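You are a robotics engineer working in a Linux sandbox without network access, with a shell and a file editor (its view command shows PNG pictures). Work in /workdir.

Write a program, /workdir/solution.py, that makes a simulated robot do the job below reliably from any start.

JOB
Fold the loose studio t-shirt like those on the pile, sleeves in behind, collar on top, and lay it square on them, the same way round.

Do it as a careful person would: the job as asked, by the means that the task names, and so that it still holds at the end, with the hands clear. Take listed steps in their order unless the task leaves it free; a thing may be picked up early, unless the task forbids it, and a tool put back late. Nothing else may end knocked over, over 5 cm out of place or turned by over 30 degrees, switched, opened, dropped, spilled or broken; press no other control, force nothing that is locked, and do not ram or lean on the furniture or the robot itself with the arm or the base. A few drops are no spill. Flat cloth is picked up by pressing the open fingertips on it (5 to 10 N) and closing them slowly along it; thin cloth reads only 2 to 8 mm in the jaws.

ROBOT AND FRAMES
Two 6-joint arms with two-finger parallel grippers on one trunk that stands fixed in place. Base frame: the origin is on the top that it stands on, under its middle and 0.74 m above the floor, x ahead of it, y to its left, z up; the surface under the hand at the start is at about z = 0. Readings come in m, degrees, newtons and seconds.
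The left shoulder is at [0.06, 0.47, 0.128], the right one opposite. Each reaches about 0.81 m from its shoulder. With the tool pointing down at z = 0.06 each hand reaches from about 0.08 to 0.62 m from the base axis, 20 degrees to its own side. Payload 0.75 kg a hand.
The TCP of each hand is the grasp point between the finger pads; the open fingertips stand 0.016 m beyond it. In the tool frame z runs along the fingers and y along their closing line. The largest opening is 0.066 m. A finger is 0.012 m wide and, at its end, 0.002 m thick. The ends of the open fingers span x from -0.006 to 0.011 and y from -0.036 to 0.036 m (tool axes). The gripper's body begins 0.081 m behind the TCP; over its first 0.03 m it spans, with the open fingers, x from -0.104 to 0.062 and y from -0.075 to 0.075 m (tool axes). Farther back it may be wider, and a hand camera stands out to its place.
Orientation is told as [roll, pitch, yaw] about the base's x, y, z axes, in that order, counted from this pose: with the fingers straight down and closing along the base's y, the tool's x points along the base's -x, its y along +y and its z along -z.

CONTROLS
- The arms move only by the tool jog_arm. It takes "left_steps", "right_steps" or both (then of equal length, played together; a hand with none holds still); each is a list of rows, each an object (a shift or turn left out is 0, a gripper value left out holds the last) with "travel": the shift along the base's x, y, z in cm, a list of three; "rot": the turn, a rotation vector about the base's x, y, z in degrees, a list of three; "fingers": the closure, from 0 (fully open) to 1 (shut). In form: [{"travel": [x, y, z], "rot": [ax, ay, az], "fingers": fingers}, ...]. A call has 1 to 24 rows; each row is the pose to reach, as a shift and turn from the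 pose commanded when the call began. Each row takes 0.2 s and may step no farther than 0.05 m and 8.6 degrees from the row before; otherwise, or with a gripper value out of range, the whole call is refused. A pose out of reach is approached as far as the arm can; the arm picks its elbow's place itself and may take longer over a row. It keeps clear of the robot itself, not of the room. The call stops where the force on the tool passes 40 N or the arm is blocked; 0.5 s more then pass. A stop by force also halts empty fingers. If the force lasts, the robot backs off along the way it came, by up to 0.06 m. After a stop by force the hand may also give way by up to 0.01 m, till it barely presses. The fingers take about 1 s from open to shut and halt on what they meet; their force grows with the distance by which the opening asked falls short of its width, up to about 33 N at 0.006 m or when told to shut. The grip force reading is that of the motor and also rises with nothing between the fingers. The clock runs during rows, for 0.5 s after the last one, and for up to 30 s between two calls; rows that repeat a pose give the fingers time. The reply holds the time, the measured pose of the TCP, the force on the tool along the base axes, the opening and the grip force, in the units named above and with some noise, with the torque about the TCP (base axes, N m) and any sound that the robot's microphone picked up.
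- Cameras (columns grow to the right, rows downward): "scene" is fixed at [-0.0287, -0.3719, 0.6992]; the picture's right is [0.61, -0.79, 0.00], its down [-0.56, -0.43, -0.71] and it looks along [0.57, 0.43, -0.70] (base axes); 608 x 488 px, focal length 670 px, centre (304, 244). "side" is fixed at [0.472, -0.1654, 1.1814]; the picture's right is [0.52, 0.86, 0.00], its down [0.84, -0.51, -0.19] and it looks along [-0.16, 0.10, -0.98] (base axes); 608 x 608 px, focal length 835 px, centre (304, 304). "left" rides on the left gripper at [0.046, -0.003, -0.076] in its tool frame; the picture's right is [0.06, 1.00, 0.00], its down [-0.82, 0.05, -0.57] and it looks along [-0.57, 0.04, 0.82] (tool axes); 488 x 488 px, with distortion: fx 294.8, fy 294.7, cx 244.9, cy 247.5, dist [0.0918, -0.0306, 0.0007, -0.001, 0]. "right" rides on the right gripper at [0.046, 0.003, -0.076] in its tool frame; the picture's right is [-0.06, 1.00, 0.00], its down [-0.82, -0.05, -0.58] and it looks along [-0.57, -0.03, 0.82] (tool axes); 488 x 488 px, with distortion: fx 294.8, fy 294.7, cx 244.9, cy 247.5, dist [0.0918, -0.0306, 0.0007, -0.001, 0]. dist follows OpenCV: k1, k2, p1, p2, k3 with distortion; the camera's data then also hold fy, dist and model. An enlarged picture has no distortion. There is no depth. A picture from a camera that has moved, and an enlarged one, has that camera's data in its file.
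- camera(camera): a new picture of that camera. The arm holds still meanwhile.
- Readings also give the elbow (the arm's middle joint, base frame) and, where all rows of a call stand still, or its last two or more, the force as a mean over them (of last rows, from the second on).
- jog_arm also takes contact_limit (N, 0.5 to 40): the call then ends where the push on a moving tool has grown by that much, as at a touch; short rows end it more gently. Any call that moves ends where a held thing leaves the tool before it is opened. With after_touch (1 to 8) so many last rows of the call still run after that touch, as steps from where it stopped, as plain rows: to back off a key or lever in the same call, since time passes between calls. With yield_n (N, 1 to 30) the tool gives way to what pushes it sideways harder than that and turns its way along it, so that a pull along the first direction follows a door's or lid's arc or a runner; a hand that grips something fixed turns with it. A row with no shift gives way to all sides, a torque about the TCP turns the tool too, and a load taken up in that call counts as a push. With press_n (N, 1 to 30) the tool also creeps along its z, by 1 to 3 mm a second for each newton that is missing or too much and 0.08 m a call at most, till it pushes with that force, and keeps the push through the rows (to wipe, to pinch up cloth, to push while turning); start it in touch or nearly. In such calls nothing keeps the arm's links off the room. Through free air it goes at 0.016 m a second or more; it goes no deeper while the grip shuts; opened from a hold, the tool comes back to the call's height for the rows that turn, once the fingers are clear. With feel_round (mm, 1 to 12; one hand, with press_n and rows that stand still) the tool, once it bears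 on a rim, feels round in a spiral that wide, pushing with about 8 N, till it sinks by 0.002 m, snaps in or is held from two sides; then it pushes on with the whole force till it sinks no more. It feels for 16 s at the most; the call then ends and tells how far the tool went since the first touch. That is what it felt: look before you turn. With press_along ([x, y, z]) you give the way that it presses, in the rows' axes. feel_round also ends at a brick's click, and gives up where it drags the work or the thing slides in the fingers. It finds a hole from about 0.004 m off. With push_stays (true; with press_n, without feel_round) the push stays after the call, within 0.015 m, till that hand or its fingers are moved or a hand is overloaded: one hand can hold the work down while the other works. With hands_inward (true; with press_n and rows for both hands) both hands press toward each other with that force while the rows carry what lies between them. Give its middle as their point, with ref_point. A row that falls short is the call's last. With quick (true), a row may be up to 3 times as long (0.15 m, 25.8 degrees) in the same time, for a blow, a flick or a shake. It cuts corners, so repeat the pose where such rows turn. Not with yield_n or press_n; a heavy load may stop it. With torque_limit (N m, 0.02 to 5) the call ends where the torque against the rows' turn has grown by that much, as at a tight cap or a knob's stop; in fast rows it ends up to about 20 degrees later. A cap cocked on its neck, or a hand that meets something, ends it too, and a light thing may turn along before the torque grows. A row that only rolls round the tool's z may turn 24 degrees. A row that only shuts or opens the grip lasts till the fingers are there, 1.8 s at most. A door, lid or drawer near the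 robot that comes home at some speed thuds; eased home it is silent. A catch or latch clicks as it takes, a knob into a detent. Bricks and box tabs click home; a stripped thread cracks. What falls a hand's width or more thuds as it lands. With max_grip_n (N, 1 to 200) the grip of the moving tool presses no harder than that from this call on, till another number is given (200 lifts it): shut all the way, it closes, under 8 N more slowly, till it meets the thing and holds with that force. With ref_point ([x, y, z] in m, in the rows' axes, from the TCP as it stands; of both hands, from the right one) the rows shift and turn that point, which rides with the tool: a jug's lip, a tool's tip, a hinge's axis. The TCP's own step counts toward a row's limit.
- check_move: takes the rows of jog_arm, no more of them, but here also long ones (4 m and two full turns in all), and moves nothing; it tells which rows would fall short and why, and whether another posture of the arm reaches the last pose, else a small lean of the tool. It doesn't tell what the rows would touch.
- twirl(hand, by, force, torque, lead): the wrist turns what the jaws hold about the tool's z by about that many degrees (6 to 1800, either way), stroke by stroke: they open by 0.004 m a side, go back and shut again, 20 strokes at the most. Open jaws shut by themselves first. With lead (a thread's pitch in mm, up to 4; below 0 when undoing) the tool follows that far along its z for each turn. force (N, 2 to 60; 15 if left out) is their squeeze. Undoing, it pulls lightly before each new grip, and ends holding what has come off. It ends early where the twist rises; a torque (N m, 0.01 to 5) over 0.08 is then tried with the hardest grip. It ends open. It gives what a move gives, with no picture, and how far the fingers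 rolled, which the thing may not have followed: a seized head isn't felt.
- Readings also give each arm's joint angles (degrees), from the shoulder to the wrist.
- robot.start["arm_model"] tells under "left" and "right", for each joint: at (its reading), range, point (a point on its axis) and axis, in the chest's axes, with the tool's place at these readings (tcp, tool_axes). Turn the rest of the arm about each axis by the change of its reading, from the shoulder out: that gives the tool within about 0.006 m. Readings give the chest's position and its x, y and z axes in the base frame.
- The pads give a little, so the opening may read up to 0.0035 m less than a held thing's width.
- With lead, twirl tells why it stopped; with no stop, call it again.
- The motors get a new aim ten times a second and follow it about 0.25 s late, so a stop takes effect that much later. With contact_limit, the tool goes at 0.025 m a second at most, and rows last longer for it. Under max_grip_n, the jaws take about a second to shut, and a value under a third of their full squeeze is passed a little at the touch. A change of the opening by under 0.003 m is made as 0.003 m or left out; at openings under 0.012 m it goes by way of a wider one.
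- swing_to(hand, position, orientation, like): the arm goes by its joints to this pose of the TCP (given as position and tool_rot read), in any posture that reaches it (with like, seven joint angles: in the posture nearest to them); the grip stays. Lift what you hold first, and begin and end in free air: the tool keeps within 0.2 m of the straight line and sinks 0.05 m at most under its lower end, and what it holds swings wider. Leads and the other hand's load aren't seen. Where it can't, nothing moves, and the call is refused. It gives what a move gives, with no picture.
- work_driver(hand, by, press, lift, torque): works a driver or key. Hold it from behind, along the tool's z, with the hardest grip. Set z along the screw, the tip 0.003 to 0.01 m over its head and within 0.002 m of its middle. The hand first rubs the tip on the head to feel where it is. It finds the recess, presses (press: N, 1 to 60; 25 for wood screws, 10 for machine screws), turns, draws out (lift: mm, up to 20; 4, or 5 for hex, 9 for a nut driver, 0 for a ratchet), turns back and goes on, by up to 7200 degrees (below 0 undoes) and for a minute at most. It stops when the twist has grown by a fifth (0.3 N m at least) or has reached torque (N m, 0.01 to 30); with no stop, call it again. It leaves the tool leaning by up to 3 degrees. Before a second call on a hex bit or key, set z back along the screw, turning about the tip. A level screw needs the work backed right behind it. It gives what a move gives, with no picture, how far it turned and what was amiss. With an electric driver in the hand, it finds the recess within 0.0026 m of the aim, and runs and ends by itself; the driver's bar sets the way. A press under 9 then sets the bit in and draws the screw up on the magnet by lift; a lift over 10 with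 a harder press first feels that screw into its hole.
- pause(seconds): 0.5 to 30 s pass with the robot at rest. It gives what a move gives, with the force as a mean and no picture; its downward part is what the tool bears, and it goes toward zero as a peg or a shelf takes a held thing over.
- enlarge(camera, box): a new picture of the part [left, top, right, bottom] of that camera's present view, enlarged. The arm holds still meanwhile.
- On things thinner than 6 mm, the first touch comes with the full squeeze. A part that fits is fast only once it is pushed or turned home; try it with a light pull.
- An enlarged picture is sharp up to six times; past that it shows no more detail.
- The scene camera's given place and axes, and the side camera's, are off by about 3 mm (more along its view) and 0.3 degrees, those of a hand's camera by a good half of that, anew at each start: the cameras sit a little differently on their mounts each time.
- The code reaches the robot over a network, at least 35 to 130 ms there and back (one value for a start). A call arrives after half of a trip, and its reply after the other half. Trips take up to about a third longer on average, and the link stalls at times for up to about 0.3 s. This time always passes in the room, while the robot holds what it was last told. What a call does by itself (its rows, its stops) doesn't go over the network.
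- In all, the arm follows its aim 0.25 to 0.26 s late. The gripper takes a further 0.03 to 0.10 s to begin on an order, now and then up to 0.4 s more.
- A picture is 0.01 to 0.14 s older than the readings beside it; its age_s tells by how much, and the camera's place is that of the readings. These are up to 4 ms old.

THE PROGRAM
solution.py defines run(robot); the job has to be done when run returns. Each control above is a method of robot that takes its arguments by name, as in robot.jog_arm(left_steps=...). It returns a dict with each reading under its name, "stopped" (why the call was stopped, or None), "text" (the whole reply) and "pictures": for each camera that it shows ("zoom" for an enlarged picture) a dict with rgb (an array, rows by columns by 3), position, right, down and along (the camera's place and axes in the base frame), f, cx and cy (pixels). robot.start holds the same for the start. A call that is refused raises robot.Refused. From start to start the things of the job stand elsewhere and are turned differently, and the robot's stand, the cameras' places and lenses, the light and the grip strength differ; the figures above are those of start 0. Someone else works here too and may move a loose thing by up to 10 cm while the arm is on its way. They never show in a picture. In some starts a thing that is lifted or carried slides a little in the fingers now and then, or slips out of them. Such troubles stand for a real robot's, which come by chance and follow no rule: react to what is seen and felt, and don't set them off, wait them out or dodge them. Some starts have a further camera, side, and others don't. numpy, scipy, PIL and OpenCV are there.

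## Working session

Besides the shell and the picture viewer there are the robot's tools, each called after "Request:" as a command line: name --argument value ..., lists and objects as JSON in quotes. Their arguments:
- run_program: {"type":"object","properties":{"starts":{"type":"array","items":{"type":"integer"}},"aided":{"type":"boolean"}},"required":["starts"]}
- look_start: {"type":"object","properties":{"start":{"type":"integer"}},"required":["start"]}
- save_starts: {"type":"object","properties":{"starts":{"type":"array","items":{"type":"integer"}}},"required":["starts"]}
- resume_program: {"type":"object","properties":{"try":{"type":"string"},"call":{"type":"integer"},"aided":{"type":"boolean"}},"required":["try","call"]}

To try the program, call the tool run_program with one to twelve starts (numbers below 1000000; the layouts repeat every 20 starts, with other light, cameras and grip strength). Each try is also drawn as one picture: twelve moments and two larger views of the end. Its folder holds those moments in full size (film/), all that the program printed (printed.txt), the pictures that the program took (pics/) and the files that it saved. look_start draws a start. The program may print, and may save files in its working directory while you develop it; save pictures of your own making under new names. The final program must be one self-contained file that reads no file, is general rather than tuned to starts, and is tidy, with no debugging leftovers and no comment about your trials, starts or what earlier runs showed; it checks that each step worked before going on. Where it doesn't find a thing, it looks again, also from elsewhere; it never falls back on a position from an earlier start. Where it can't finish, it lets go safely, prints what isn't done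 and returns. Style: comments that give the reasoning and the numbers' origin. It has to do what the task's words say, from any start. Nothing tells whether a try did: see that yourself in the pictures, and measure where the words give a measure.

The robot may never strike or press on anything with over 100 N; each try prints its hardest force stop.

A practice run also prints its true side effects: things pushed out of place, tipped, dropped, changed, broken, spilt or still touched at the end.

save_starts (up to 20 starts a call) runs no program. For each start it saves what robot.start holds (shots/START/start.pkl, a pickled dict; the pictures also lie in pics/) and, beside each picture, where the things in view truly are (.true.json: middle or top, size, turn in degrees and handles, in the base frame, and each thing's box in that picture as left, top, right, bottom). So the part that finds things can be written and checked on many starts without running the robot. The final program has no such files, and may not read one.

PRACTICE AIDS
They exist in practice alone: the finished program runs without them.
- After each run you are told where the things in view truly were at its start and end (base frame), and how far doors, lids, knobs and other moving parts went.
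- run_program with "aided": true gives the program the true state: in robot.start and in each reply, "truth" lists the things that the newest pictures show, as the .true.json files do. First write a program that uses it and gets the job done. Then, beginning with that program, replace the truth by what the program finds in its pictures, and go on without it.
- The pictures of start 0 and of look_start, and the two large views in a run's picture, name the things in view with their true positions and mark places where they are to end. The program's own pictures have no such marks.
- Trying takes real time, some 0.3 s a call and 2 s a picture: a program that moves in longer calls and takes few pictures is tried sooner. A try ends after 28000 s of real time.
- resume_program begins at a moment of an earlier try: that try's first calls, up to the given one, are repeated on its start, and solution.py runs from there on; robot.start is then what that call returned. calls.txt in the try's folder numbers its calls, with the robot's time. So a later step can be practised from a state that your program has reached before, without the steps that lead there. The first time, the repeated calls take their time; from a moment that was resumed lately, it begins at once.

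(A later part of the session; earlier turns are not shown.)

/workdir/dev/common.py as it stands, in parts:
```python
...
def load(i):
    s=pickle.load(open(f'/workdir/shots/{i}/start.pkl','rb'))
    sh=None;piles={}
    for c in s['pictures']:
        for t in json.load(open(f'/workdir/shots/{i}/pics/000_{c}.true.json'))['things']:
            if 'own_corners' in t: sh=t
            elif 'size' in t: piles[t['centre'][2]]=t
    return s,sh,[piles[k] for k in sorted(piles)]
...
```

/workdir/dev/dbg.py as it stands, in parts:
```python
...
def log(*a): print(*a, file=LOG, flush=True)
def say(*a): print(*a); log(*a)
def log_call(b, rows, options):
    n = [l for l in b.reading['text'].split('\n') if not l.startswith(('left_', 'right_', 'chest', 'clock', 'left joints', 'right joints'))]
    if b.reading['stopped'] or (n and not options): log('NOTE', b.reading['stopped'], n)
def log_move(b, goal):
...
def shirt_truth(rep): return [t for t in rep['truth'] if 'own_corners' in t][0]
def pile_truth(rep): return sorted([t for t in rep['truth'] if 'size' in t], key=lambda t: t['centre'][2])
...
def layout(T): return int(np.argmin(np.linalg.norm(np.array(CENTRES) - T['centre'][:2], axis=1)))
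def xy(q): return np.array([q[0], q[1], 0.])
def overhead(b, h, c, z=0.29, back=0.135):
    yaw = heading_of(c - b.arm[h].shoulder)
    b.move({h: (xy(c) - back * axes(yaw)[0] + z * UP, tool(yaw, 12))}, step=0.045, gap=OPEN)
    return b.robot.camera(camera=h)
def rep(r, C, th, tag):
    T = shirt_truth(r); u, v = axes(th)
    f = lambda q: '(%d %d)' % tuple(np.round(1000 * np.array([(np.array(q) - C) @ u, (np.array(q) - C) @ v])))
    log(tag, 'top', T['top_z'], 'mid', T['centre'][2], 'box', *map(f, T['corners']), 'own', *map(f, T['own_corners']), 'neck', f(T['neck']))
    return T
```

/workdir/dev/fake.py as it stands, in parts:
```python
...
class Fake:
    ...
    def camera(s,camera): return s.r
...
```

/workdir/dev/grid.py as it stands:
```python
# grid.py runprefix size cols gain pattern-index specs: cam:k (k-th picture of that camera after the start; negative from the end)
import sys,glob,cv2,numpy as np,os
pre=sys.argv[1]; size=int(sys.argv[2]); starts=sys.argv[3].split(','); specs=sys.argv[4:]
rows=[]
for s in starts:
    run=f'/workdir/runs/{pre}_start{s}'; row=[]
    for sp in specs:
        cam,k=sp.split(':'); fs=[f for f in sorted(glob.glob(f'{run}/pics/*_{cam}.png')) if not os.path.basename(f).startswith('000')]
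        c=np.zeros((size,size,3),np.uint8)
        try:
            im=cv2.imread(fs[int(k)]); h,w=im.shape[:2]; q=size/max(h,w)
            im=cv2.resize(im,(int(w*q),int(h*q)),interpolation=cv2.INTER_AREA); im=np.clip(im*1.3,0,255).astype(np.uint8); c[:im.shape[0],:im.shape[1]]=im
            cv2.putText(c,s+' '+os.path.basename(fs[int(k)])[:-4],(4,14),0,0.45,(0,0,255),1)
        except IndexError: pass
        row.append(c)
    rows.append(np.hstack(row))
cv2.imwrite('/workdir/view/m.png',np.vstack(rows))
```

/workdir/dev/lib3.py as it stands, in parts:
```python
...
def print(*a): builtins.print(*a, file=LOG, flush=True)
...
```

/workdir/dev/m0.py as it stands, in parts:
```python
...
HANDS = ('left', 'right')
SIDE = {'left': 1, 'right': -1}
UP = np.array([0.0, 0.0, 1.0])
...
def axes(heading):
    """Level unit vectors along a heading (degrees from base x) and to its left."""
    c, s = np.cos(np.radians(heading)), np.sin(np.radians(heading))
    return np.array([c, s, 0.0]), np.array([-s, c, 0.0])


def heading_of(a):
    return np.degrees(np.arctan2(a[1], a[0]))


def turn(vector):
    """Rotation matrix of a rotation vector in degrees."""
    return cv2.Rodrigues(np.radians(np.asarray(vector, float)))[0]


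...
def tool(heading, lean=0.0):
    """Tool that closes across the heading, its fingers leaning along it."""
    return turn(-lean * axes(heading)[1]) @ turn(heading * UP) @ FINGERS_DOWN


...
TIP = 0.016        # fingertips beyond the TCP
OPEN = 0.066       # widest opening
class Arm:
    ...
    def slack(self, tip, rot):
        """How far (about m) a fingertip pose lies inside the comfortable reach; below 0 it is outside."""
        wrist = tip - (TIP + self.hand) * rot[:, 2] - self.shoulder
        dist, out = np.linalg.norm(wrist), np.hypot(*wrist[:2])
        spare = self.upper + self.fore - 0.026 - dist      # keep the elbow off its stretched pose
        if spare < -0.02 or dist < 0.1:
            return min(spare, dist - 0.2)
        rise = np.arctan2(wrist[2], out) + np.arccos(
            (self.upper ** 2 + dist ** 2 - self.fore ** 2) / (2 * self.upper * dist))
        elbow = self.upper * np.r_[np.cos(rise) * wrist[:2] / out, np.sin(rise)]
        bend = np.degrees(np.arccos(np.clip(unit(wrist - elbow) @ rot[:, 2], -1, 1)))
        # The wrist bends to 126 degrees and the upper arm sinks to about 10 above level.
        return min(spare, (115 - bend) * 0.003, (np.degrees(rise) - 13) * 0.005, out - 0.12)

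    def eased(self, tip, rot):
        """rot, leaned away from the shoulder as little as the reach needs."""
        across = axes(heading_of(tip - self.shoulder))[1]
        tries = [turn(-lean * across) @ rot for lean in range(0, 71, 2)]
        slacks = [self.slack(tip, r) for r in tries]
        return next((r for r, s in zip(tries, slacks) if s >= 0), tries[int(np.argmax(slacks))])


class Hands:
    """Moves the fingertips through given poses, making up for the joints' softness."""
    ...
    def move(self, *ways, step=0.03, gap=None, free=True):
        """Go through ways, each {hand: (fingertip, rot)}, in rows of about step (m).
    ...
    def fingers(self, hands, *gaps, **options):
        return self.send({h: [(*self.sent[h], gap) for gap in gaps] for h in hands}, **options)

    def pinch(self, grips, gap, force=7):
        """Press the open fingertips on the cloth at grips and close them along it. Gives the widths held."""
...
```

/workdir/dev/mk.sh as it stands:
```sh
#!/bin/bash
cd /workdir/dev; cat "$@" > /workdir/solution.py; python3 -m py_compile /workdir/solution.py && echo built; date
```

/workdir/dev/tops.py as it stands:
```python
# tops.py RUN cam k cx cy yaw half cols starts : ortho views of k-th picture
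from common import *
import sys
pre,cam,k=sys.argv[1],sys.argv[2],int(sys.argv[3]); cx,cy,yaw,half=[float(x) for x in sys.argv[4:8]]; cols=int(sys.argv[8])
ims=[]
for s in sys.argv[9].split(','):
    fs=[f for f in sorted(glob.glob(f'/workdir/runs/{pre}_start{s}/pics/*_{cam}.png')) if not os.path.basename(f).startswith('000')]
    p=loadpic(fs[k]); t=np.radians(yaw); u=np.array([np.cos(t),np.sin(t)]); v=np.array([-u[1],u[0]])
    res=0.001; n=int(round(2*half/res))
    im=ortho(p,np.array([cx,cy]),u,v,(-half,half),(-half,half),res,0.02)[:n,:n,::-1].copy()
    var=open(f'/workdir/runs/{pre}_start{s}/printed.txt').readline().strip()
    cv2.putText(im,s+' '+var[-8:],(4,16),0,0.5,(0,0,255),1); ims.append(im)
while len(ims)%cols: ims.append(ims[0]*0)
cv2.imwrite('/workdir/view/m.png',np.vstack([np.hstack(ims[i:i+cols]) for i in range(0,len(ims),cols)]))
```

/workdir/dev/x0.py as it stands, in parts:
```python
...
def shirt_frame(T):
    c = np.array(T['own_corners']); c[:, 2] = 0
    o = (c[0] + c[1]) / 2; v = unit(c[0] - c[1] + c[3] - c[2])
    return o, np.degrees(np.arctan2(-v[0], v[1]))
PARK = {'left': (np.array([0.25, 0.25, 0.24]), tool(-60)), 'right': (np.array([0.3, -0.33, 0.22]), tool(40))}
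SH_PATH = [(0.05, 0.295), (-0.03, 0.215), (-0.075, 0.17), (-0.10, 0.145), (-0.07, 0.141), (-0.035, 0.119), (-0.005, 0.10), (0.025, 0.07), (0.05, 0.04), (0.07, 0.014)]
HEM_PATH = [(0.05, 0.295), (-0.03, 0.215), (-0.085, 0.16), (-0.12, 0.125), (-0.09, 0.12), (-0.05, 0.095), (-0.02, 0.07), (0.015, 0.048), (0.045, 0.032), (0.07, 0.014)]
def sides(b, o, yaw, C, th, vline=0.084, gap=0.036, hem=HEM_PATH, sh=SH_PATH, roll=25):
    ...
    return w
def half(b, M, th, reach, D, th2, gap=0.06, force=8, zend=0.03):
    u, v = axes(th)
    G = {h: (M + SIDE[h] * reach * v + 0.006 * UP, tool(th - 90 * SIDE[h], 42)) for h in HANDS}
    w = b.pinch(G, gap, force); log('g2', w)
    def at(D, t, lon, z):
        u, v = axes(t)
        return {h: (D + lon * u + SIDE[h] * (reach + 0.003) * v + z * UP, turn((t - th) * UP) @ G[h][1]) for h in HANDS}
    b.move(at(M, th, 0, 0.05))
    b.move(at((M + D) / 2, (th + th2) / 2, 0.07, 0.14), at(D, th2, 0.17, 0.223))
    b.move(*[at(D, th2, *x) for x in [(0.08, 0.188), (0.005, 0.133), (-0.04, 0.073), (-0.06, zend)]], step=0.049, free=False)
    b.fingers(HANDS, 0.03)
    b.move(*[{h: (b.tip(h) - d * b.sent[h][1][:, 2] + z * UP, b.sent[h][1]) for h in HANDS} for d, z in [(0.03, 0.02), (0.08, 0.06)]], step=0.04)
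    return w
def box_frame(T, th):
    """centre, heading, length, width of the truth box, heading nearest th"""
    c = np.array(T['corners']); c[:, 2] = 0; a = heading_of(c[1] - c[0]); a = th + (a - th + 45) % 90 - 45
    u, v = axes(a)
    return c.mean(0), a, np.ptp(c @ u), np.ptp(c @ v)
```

View /workdir/view/m.png

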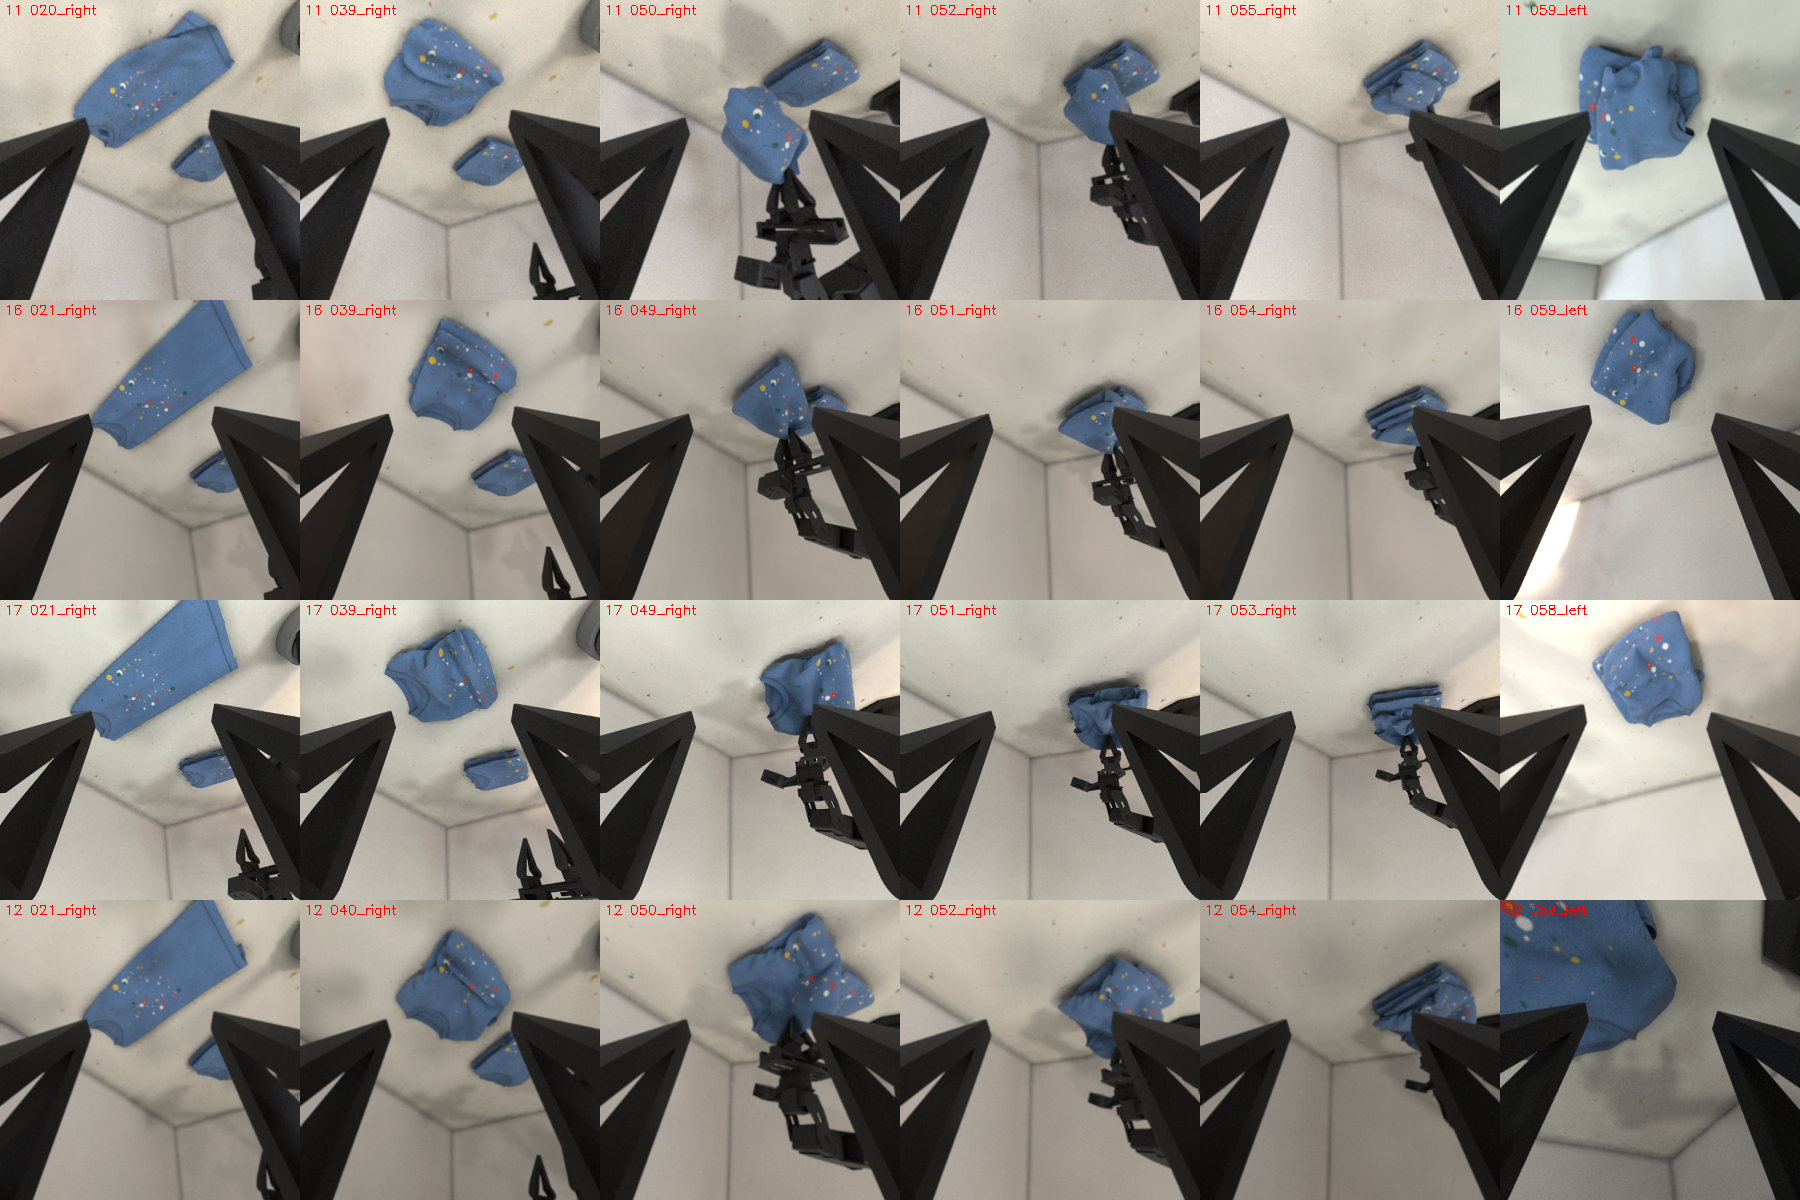

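```bash
cd /workdir; for s in 1 19 13 11 16 8 15 17 2 4 6 12; do echo -n "$s: "; sed -n 2,3p runs/012_start$s/log.txt | cut -c1-150 | tr '\n' ' '; echo; done; python3 - <<'EOF'
import sys; sys.path.insert(0,'dev')
from common import *
for i in range(20):
    s,sh,pl=load(i); print(i, s['left_elbow'], s['left_joint angles'], s['right_elbow'])
EOF
python3 dev/grid.py 012 480 16,17 right:1 left:0 left:1
```

```text
1: NOTE stopped in row 8 (left hand): the arm was blocked (upper arm on something outside); the commanded pose is now the measured one ['the left upper a t=2.6 left [182. 341. 281.] err=[ 5. -7. -9.] w=0.066 
19: NOTE stopped in row 8 (left hand): the arm was blocked; the commanded pose is now the measured one ['the left upper arm leant on something, up to 21 N t=2.6 left [182. 340. 279.] err=[  6.  -8. -10.] w=0.0661 
13: NOTE stopped in row 8 (left hand): the arm was blocked (upper arm on something outside); the commanded pose is now the measured one ['the left upper a t=2.5 left [183. 338. 281.] err=[  6. -10.  -9.] w=0.066 
11: NOTE stopped in row 9 (left hand): the arm was blocked (upper arm on something outside); the commanded pose is now the measured one ['the left upper a t=2.3 left [225. 264. 253.] err=[ 49. -85. -36.] w=0.0659 
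16: NOTE stopped in row 9 (left hand): the arm was blocked (upper arm on something outside); the commanded pose is now the measured one ['the left upper a t=2.7 left [190. 320. 270.] err=[ 14. -28. -20.] w=0.066 
8: t=2.1 left [176. 347. 288.] err=[-1. -1. -2.] w=0.0659 grip_pose left [ 0.1716 -0.0342  0.002 ] (0, 0) 0.0 
15: t=2.3 left [173. 348. 286.] err=[-3.  0. -4.] w=0.066 grip_pose left [ 0.1593 -0.0124  0.002 ] (0, 0) 0.0 
17: t=2.0 left [176. 348. 286.] err=[-1.  1. -4.] w=0.066 grip_pose left [ 0.2247 -0.0287  0.002 ] (0, 0) 0.0 
2: t=2.4 left [173. 351. 287.] err=[-4.  3. -3.] w=0.066 grip_pose left [ 0.1182 -0.0146  0.002 ] (0, 0) 0.0 
4: NOTE stopped in row 9 (left hand): the arm was blocked (upper arm on something outside); the commanded pose is now the measured one ['the left upper a t=2.7 left [187. 333. 277.] err=[ 10. -14. -13.] w=0.0659 
6: t=2.0 left [177. 347. 286.] err=[-0.  0. -4.] w=0.066 grip_pose left [ 0.1266 -0.0257  0.002 ] (0, 0) 0.0 
12: NOTE stopped in row 9 (left hand): the arm was blocked (upper arm on something outside); the commanded pose is now the measured one ['the left upper a t=2.3 left [207. 259. 253.] err=[ 31. -90. -37.] w=0.066 
0 [0.189, 0.282, 0.332] [55.6, 36.9, 0.0, 39.2, 0.0, 104.9, 55.4] [0.1111, -0.4369, 0.428]
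1 [0.1651, 0.329, 0.378] [53.3, 23.8, 0.0, 60.7, 0.0, 96.2, 53.2] [0.1011, -0.4229, 0.4281]
2 [0.184, 0.291, 0.343] [55.2, 34.2, 0.0, 43.8, 0.0, 102.8, 55.0] [0.115, -0.4041, 0.4219]
3 [0.1501, 0.3561, 0.3978] [51.8, 17.0, 0.0, 62.4, -0.1, 101.1, 51.7] [0.135, -0.3769, 0.4091]
4 [0.1839, 0.2932, 0.3451] [55.0, 33.6, 0.0, 44.8, 0.0, 102.4, 54.9] [0.081, -0.454, 0.4329]
5 [0.1498, 0.3541, 0.3971] [52.1, 17.4, 0.0, 70.6, 0.0, 92.7, 51.9] [0.1259, -0.4138, 0.4209]
6 [0.1569, 0.3439, 0.3891] [52.4, 20.2, 0.0, 60.2, 0.0, 100.4, 52.3] [0.1282, -0.4131, 0.4211]
7 [0.1611, 0.268, 0.3341] [63.5, 36.5, 0.0, 39.8, 0.0, 104.6, 63.4] [0.0958, -0.4499, 0.4309]
8 [0.146, 0.3619, 0.4009] [51.6, 15.6, 0.0, 73.4, 0.0, 91.8, 51.5] [0.1149, -0.405, 0.422]
9 [0.171, 0.319, 0.3702] [53.8, 26.5, 0.0, 56.5, 0.0, 97.7, 53.8] [0.1011, -0.4428, 0.4301]
10 [0.178, 0.3049, 0.3569] [54.5, 30.2, 0.0, 50.4, 0.1, 100.2, 54.3] [0.1178, -0.4219, 0.4241]
11 [0.19, 0.2798, 0.329] [55.7, 37.7, 0.0, 37.5, 0.0, 105.6, 55.6] [0.097, -0.4471, 0.4309]
12 [0.16, 0.272, 0.3391] [63.2, 35.1, 0.0, 42.2, 0.0, 103.6, 63.2] [0.055, -0.4731, 0.434]
13 [0.173, 0.315, 0.367] [54.0, 27.5, 0.0, 55.0, 0.1, 98.4, 53.8] [0.1011, -0.45, 0.4299]
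14 [0.1791, 0.303, 0.355] [54.6, 30.9, 0.0, 49.4, 0.0, 100.5, 54.4] [0.13, -0.3841, 0.4131]
15 [0.172, 0.3169, 0.3679] [53.9, 27.0, 0.0, 55.8, 0.0, 98.1, 53.7] [0.1239, -0.4171, 0.4221]
16 [0.1911, 0.278, 0.326] [55.8, 38.3, 0.0, 36.4, 0.1, 106.1, 55.6] [0.0891, -0.452, 0.432]
17 [0.1551, 0.3461, 0.3911] [52.4, 19.5, 0.0, 67.7, 0.1, 93.7, 52.3] [0.1641, -0.417, 0.411]
18 [0.147, 0.3111, 0.374] [61.2, 25.1, 0.0, 47.0, 0.0, 108.6, 61.2] [0.116, -0.4241, 0.4252]
19 [0.1821, 0.296, 0.348] [54.9, 32.7, 0.0, 46.4, 0.0, 101.8, 54.7] [0.1091, -0.412, 0.424]
```

View /workdir/runs/012_start16/film.png

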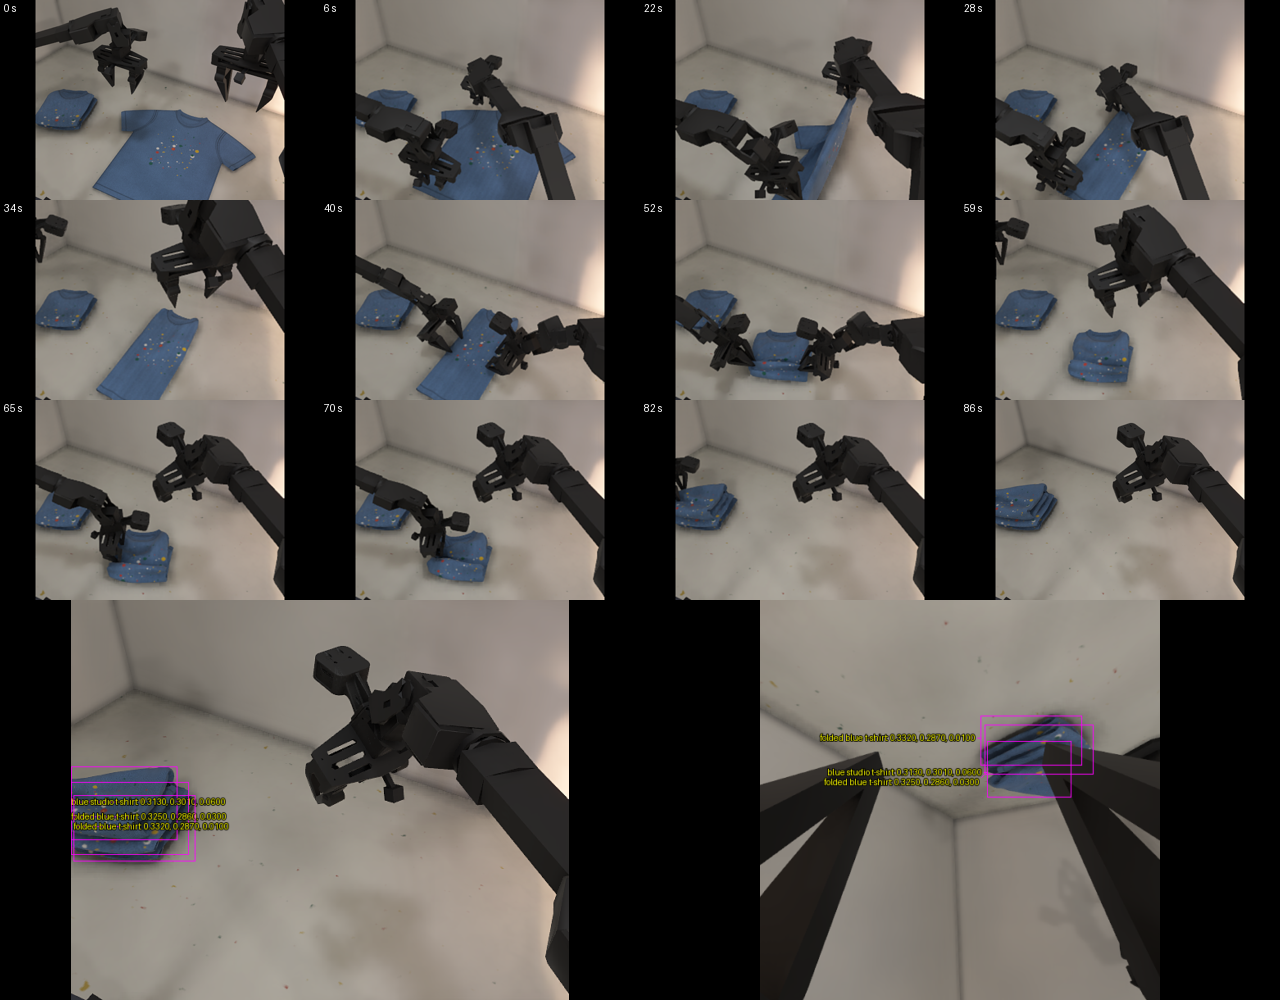

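```bash
cd /workdir; python3 - <<'EOF'
import sys; sys.path.insert(0,'dev')
from common import *
s,sh,pl=load(0)
for h in ('left','right'): print(h, s['arm_model'][h]['range'], s['arm_model'][h]['at'])
EOF
grep -n "roll\|rv(" dev/e8.py dev/e9.py dev/e7.py | cut -c1-220; python3 dev/tops.py 011 right -1 0.3 -0.05 0 0.15 6 1,19,13,11,16,8,15,17,2,4,6,12; cp view/m.png view/a.png;  python3 dev/tops.py 012 right 1 0.31 -0.05 0 0.15 6 11,16,8,15,17,2,6,12; python3 -c "
import cv2,numpy as np
cv2.imwrite('view/m.png',np.vstack([cv2.imread('view/a.png'),cv2.imread('view/m.png')]))"
```

```text
left [[-175.0, 175.0], [-104.0, 70.0], [0.0, 0.0], [2.0, 178.0], [-175.0, 175.0], [-105.0, 126.0], [-175.0, 175.0]] [55.56, 36.86, 0.0, 39.16, -0.04, 104.86, 55.44]
right [[-175.0, 175.0], [-104.0, 70.0], [0.0, 0.0], [2.0, 178.0], [-175.0, 175.0], [-105.0, 126.0], [-175.0, 175.0]] [32.76, 0.19, 0.0, 93.64, -0.02, 86.81, 32.65]
dev/e8.py:20:    def at(D, th, lon, z, roll=0):
dev/e8.py:21:        w = at0(D, th, lon, z); Q = rv(-roll * dirs(th)[1])
```

View /workdir/view/m.png

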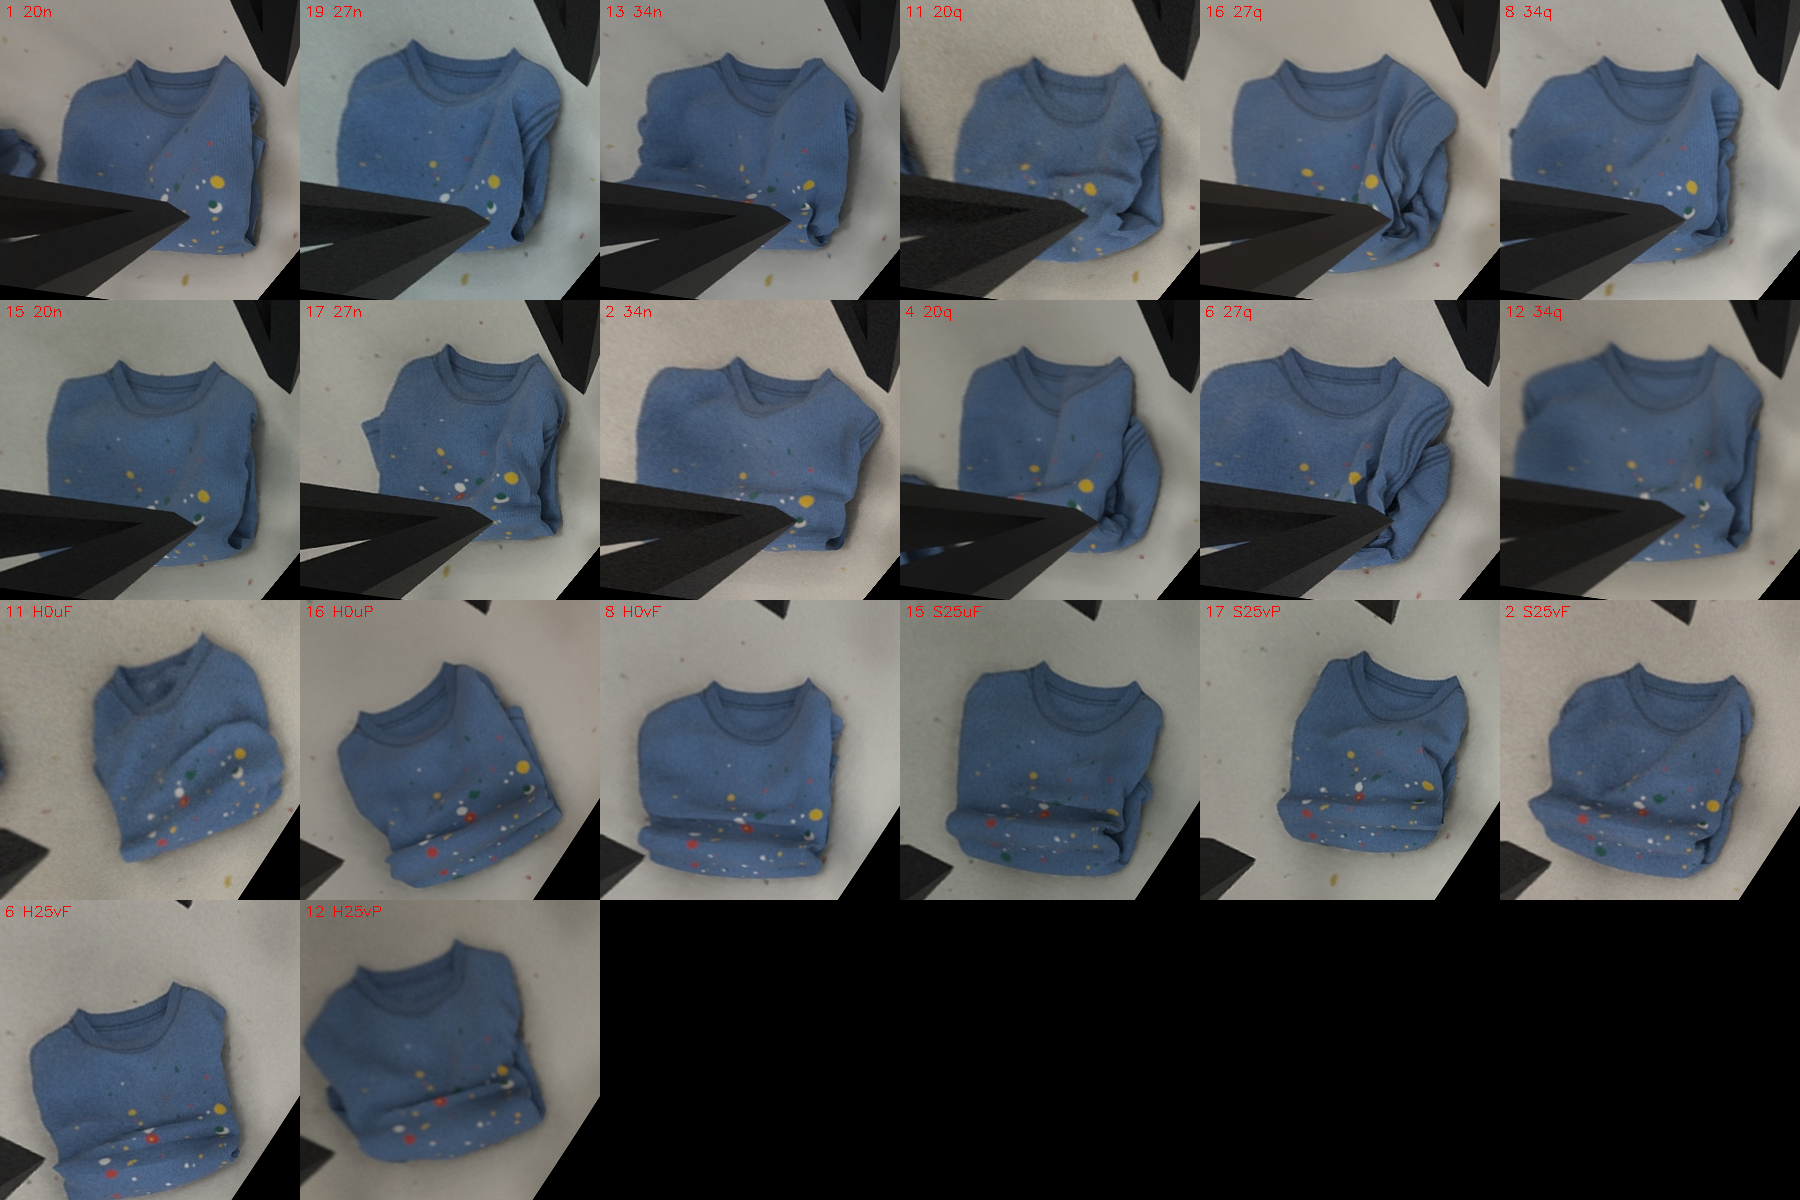

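```bash
cd /workdir/dev; python3 - <<'EOF'
s=open('m0.py').read()
s=s.replace("""        # The wrist bends to 126 degrees and the upper arm sinks to about 10 above level.
        return min(spare, (115 - bend) * 0.003, (np.degrees(rise) - 13) * 0.005, out - 0.12)
""","""        # The wrist bends to 126 degrees and the upper arm sinks to about 10 above level. It must not
        # lean back past upright either: a wall may stand right behind the shoulder.
        return min(spare, (115 - bend) * 0.003, (np.degrees(rise) - 13) * 0.005, (92 - np.degrees(rise)) * 0.004)
""")
s=s.replace('''"""rot, leaned away from the shoulder as little as the reach needs."""''','''"""rot, leaned from or toward the shoulder as little as the reach needs."""''')
s=s.replace("for lean in range(0, 71, 2)]","for lean in sorted(range(-30, 71, 2), key=abs)]")
open('m0.py','w').write(s)
s=open('dbg.py').read()
s=s.replace("""    if b.reading['stopped'] or (n and not options): log('NOTE', b.reading['stopped'], n)""","""    n = [l for l in n if not l.startswith(('stops so far', 'hardest press', 'stopped in'))]
    if b.reading['stopped'] or (n and not options): say('NOTE %.1f' % b.reading['clock'], str(b.reading['stopped'])[:110], str(n)[:150])""")
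i=s.index('def overhead'); j=s.index('def rep(')
s=s[:i]+'''def view_pose(b, h, c, dist):
    arm = b.arm[h]; best = None
    for d in range(-120, 121, 15):
        head = heading_of(c - arm.shoulder) + d
        for lean in range(-10, 41, 5):
            R = tool(head, lean); ray = turn(-11 * axes(head)[1]) @ R[:, 2]
            tip = c - dist * ray - R @ [0.046, 0, -0.076 - TIP]
            cost = abs(lean + 11) + 0.1 * abs(d) + 1e4 * max(0, 0.005 - arm.slack(tip, R)) + 1e4 * max(0, 0.17 - np.hypot(*tip[:2]))
            if best is None or cost < best[0]: best = (cost, tip, R, d, lean)
    log('view', h, best[1], best[3:], best[0])
    return best[1:3]
def overhead(b, h, c, dist=0.4):
    b.move({h: view_pose(b, h, c, dist)}, step=0.045, gap=OPEN)
    return b.robot.camera(camera=h)
'''+s[j:]
open('dbg.py','w').write(s)
s=open('x0.py').read()
i=s.index('def half('); j=s.index('def box_frame')
s=s[:i]+'''def half(b, M, th, reach, D, th2, gap=0.06, force=8, zend=0.05, roll=0, sweep=0, drag=0):
    u, v = axes(th)
    G = {h: (M + SIDE[h] * reach * v + 0.006 * UP, tool(th - 90 * SIDE[h], 42)) for h in HANDS}
    w = b.pinch(G, gap, force); log('g2', w)
    def at(D, t, lon, z, r=0):
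        u, v = axes(t)
        return {h: (D + lon * u + SIDE[h] * (reach + 0.003) * v + z * UP, turn(-r * v) @ turn((t - th) * UP) @ G[h][1]) for h in HANDS}
    b.move(at(M, th, 0, 0.05))
    b.move(at((M + D) / 2, (th + th2) / 2, 0.07, 0.14), at(D, th2, 0.17 + drag, 0.223))
    b.move(*[at(D, th2, *x) for x in [(0.08 + drag, 0.19), (0.005 + drag, 0.14, roll / 2), (-0.04 + drag, 0.085, roll), (-0.06, zend, roll)]], step=0.049, free=False)
    u, v = axes(th2)
    b.fingers(HANDS, 0.03)
    if sweep:
        b.move(at(D, th2, -0.06 - sweep, zend + 0.005, roll), free=False)
    b.move(*[{h: (b.tip(h) - d * b.sent[h][1][:, 2] + z * UP, b.sent[h][1]) for h in HANDS} for d, z in [(0.03, 0.02), (0.08, 0.06)]], step=0.04)
    return w
def pat(b, c, th, L, z=0.012):
    u, v = axes(th)
    def at(r, z, lon): return {h: (c + lon * u + SIDE[h] * r * v + z * UP, tool(th - 90 * SIDE[h], 42)) for h in HANDS}
    lon = -L / 2 + 0.04
    b.move(at(0.06, 0.12, lon), at(0.06, 0.07, lon), step=0.045, gap=0.04)
    b.move(at(0.06, z, lon), at(0.06, z, lon), at(0.06, 0.06, lon), at(0.025, 0.06, lon), at(0.025, z, lon), at(0.025, z, lon), at(0.025, 0.07, lon), at(0.07, 0.12, lon), step=0.025)
'''+s[j:]
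s=s.replace("PARK = {'left': (np.array([0.25, 0.25, 0.24]), tool(-60))","PARK = {'left': (np.array([0.32, 0.24, 0.22]), tool(-45))")
open('x0.py','w').write(s)
EOF
cat > e12.py <<'EOF'
def run(robot):
    b = Hands(robot)
    T = shirt_truth(robot.start); k = layout(T)
    V = {'a': dict(zend=0.05), 'b': dict(zend=0.05, roll=25), 'c': dict(zend=0.035, roll=25, drag=0.03, sweep=0.02), 'd': dict(zend=0.045, sweep=0.045),
         'e': dict(zend=0.065), 'f': dict(zend=0.05, roll=40, sweep=0.02)}
    var, tow = {1: ('a', 'u'), 19: ('b', 'u'), 13: ('c', 'u'), 11: ('d', 'u'), 16: ('e', 'u'), 8: ('f', 'u'),
           15: ('a', 'v'), 17: ('b', 'v'), 2: ('c', 'v'), 4: ('d', 'v'), 6: ('e', 'v'), 12: ('f', 'v')}[k]
    say(var + tow)
    o, yaw = shirt_frame(T)
    C = np.array([0.32, -0.09, 0]); th = 0
    shift = lambda P: [(l + 0.003 * (i > 5), z) for i, (l, z) in enumerate(P)]
    w1 = sides(b, o, yaw, C, th, vline=0.088, hem=shift(HEM_PATH), sh=shift(SH_PATH), roll=15)
    b.move({'left': PARK['left']}, step=0.045, gap=OPEN)
    r = overhead(b, 'right', C, 0.48); T = rep(r, C, th, 'strip')
    pt = (pile_truth(r) or pile_truth(robot.start))[-1]; P = xy(pt['centre']); pth = (pt['yaw'] + 90 + 90) % 180 - 90
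    c, th, L, W = box_frame(T, th); u, v = axes(th); N = xy(T['neck'])
    say('strip W %.3f L %.3f top %.3f' % (W, L, T['top_z']), *w1.values())
    b.move({'right': (np.array([0.3, -0.3, 0.2]), tool(60))}, step=0.045)
    M = c + ((N - c) @ u - 0.192) * u
    D = np.array([0.30, -0.05, 0]); th2 = np.clip(pth, -10, 25)
    w2 = half(b, M, th, min(W / 2, 0.088) - 0.021, D, th2, **V[var])
    b.move({'left': PARK['left']}, step=0.045, gap=OPEN)
    T = rep(overhead(b, 'right', D), D, th2, 'packet')
    c, th, L, W = box_frame(T, th2); u, v = axes(th)
    say('packet W %.3f L %.3f top %.3f mid %.3f' % (W, L, T['top_z'], T['centre'][2]), *w2.values())
    b.move({'right': (np.array([0.3, -0.3, 0.2]), tool(60))}, step=0.045)
    pat(b, c, th, L)
    b.move({'left': PARK['left']}, step=0.045, gap=OPEN)
    T = rep(overhead(b, 'right', D), D, th2, 'packet')
    c, th, L, W = box_frame(T, th2); u, v = axes(th)
    say('patted W %.3f L %.3f top %.3f mid %.3f' % (W, L, T['top_z'], T['centre'][2]))
    h = 'left'; pu, pv = axes(pth)
    b.move({'right': (np.array([0.36, -0.25, 0.2]), tool(85, 45))}, step=0.045)
    if tow[0] == 'u':
        G = (c + (W / 2 - 0.022) * v + 0.006 * UP, tool(th - 90, 8)); w = b.pinch({h: G}, 0.05)
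    else:
        G = (c + (W / 2 - 0.01) * v + 0.006 * UP, tool(th)); w = b.pinch({h: G}, 0.056)
    R = turn((pth - th) * UP) @ G[1]
    b.move({h: (G[0] + 0.04 * UP + 0.02 * v, G[1])}, {h: (P - 0.12 * pv + 0.095 * UP, R)})
    robot.camera(camera='right')
    b.move({h: (P + 0.09 * UP, R)}, {h: (P + 0.05 * pv + 0.08 * UP, R)}, {h: (P + 0.065 * pv + 0.062 * UP, R)}, free=False)
    b.fingers([h], 0.04)
    b.move({h: (P + 0.08 * pv + 0.12 * UP, R)})
    r = overhead(b, 'left', P + 0.04 * UP, 0.36); T = rep(r, P, pth, 'placed')
    c, th, L, W = box_frame(T, pth); pt = pile_truth(r)[-1]
    say('placed W %.3f L %.3f top %.3f du %.3f dv %.3f dth %.0f pile moved %.3f' % (W, L, T['top_z'], (c - P) @ pu, (c - P) @ pv, th - pth, np.linalg.norm(xy(pt['centre']) - P)), w[h])
EOF
./mk.sh m0.py dbg.py x0.py e12.py; for s in 1 6 4; do python3 fake.py $s >/dev/null; grep -h "view\|far" /tmp/fk/log.txt; done
```

```text
built
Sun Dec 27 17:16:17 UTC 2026
view right [ 0.2575 -0.1814  0.3655] (0, 10) 21.0
view right [ 0.272  -0.099   0.2969] (0, 5) 16.0
view right [ 0.272  -0.099   0.2969] (0, 5) 16.0
view left [0.2491 0.2189 0.3024] (0, -5) 6.0
view right [ 0.2575 -0.1814  0.3655] (0, 10) 21.0
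view right [ 0.272  -0.099   0.2969] (0, 5) 16.0
view right [ 0.272  -0.099   0.2969] (0, 5) 16.0
view left [0.2153 0.257  0.2935] (-120, 10) 33.0
view right [ 0.2575 -0.1814  0.3655] (0, 10) 21.0
view right [ 0.272  -0.099   0.2969] (0, 5) 16.0
view right [ 0.272  -0.099   0.2969] (0, 5) 16.0
view left [0.1681 0.1618 0.3024] (0, -5) 6.0
```

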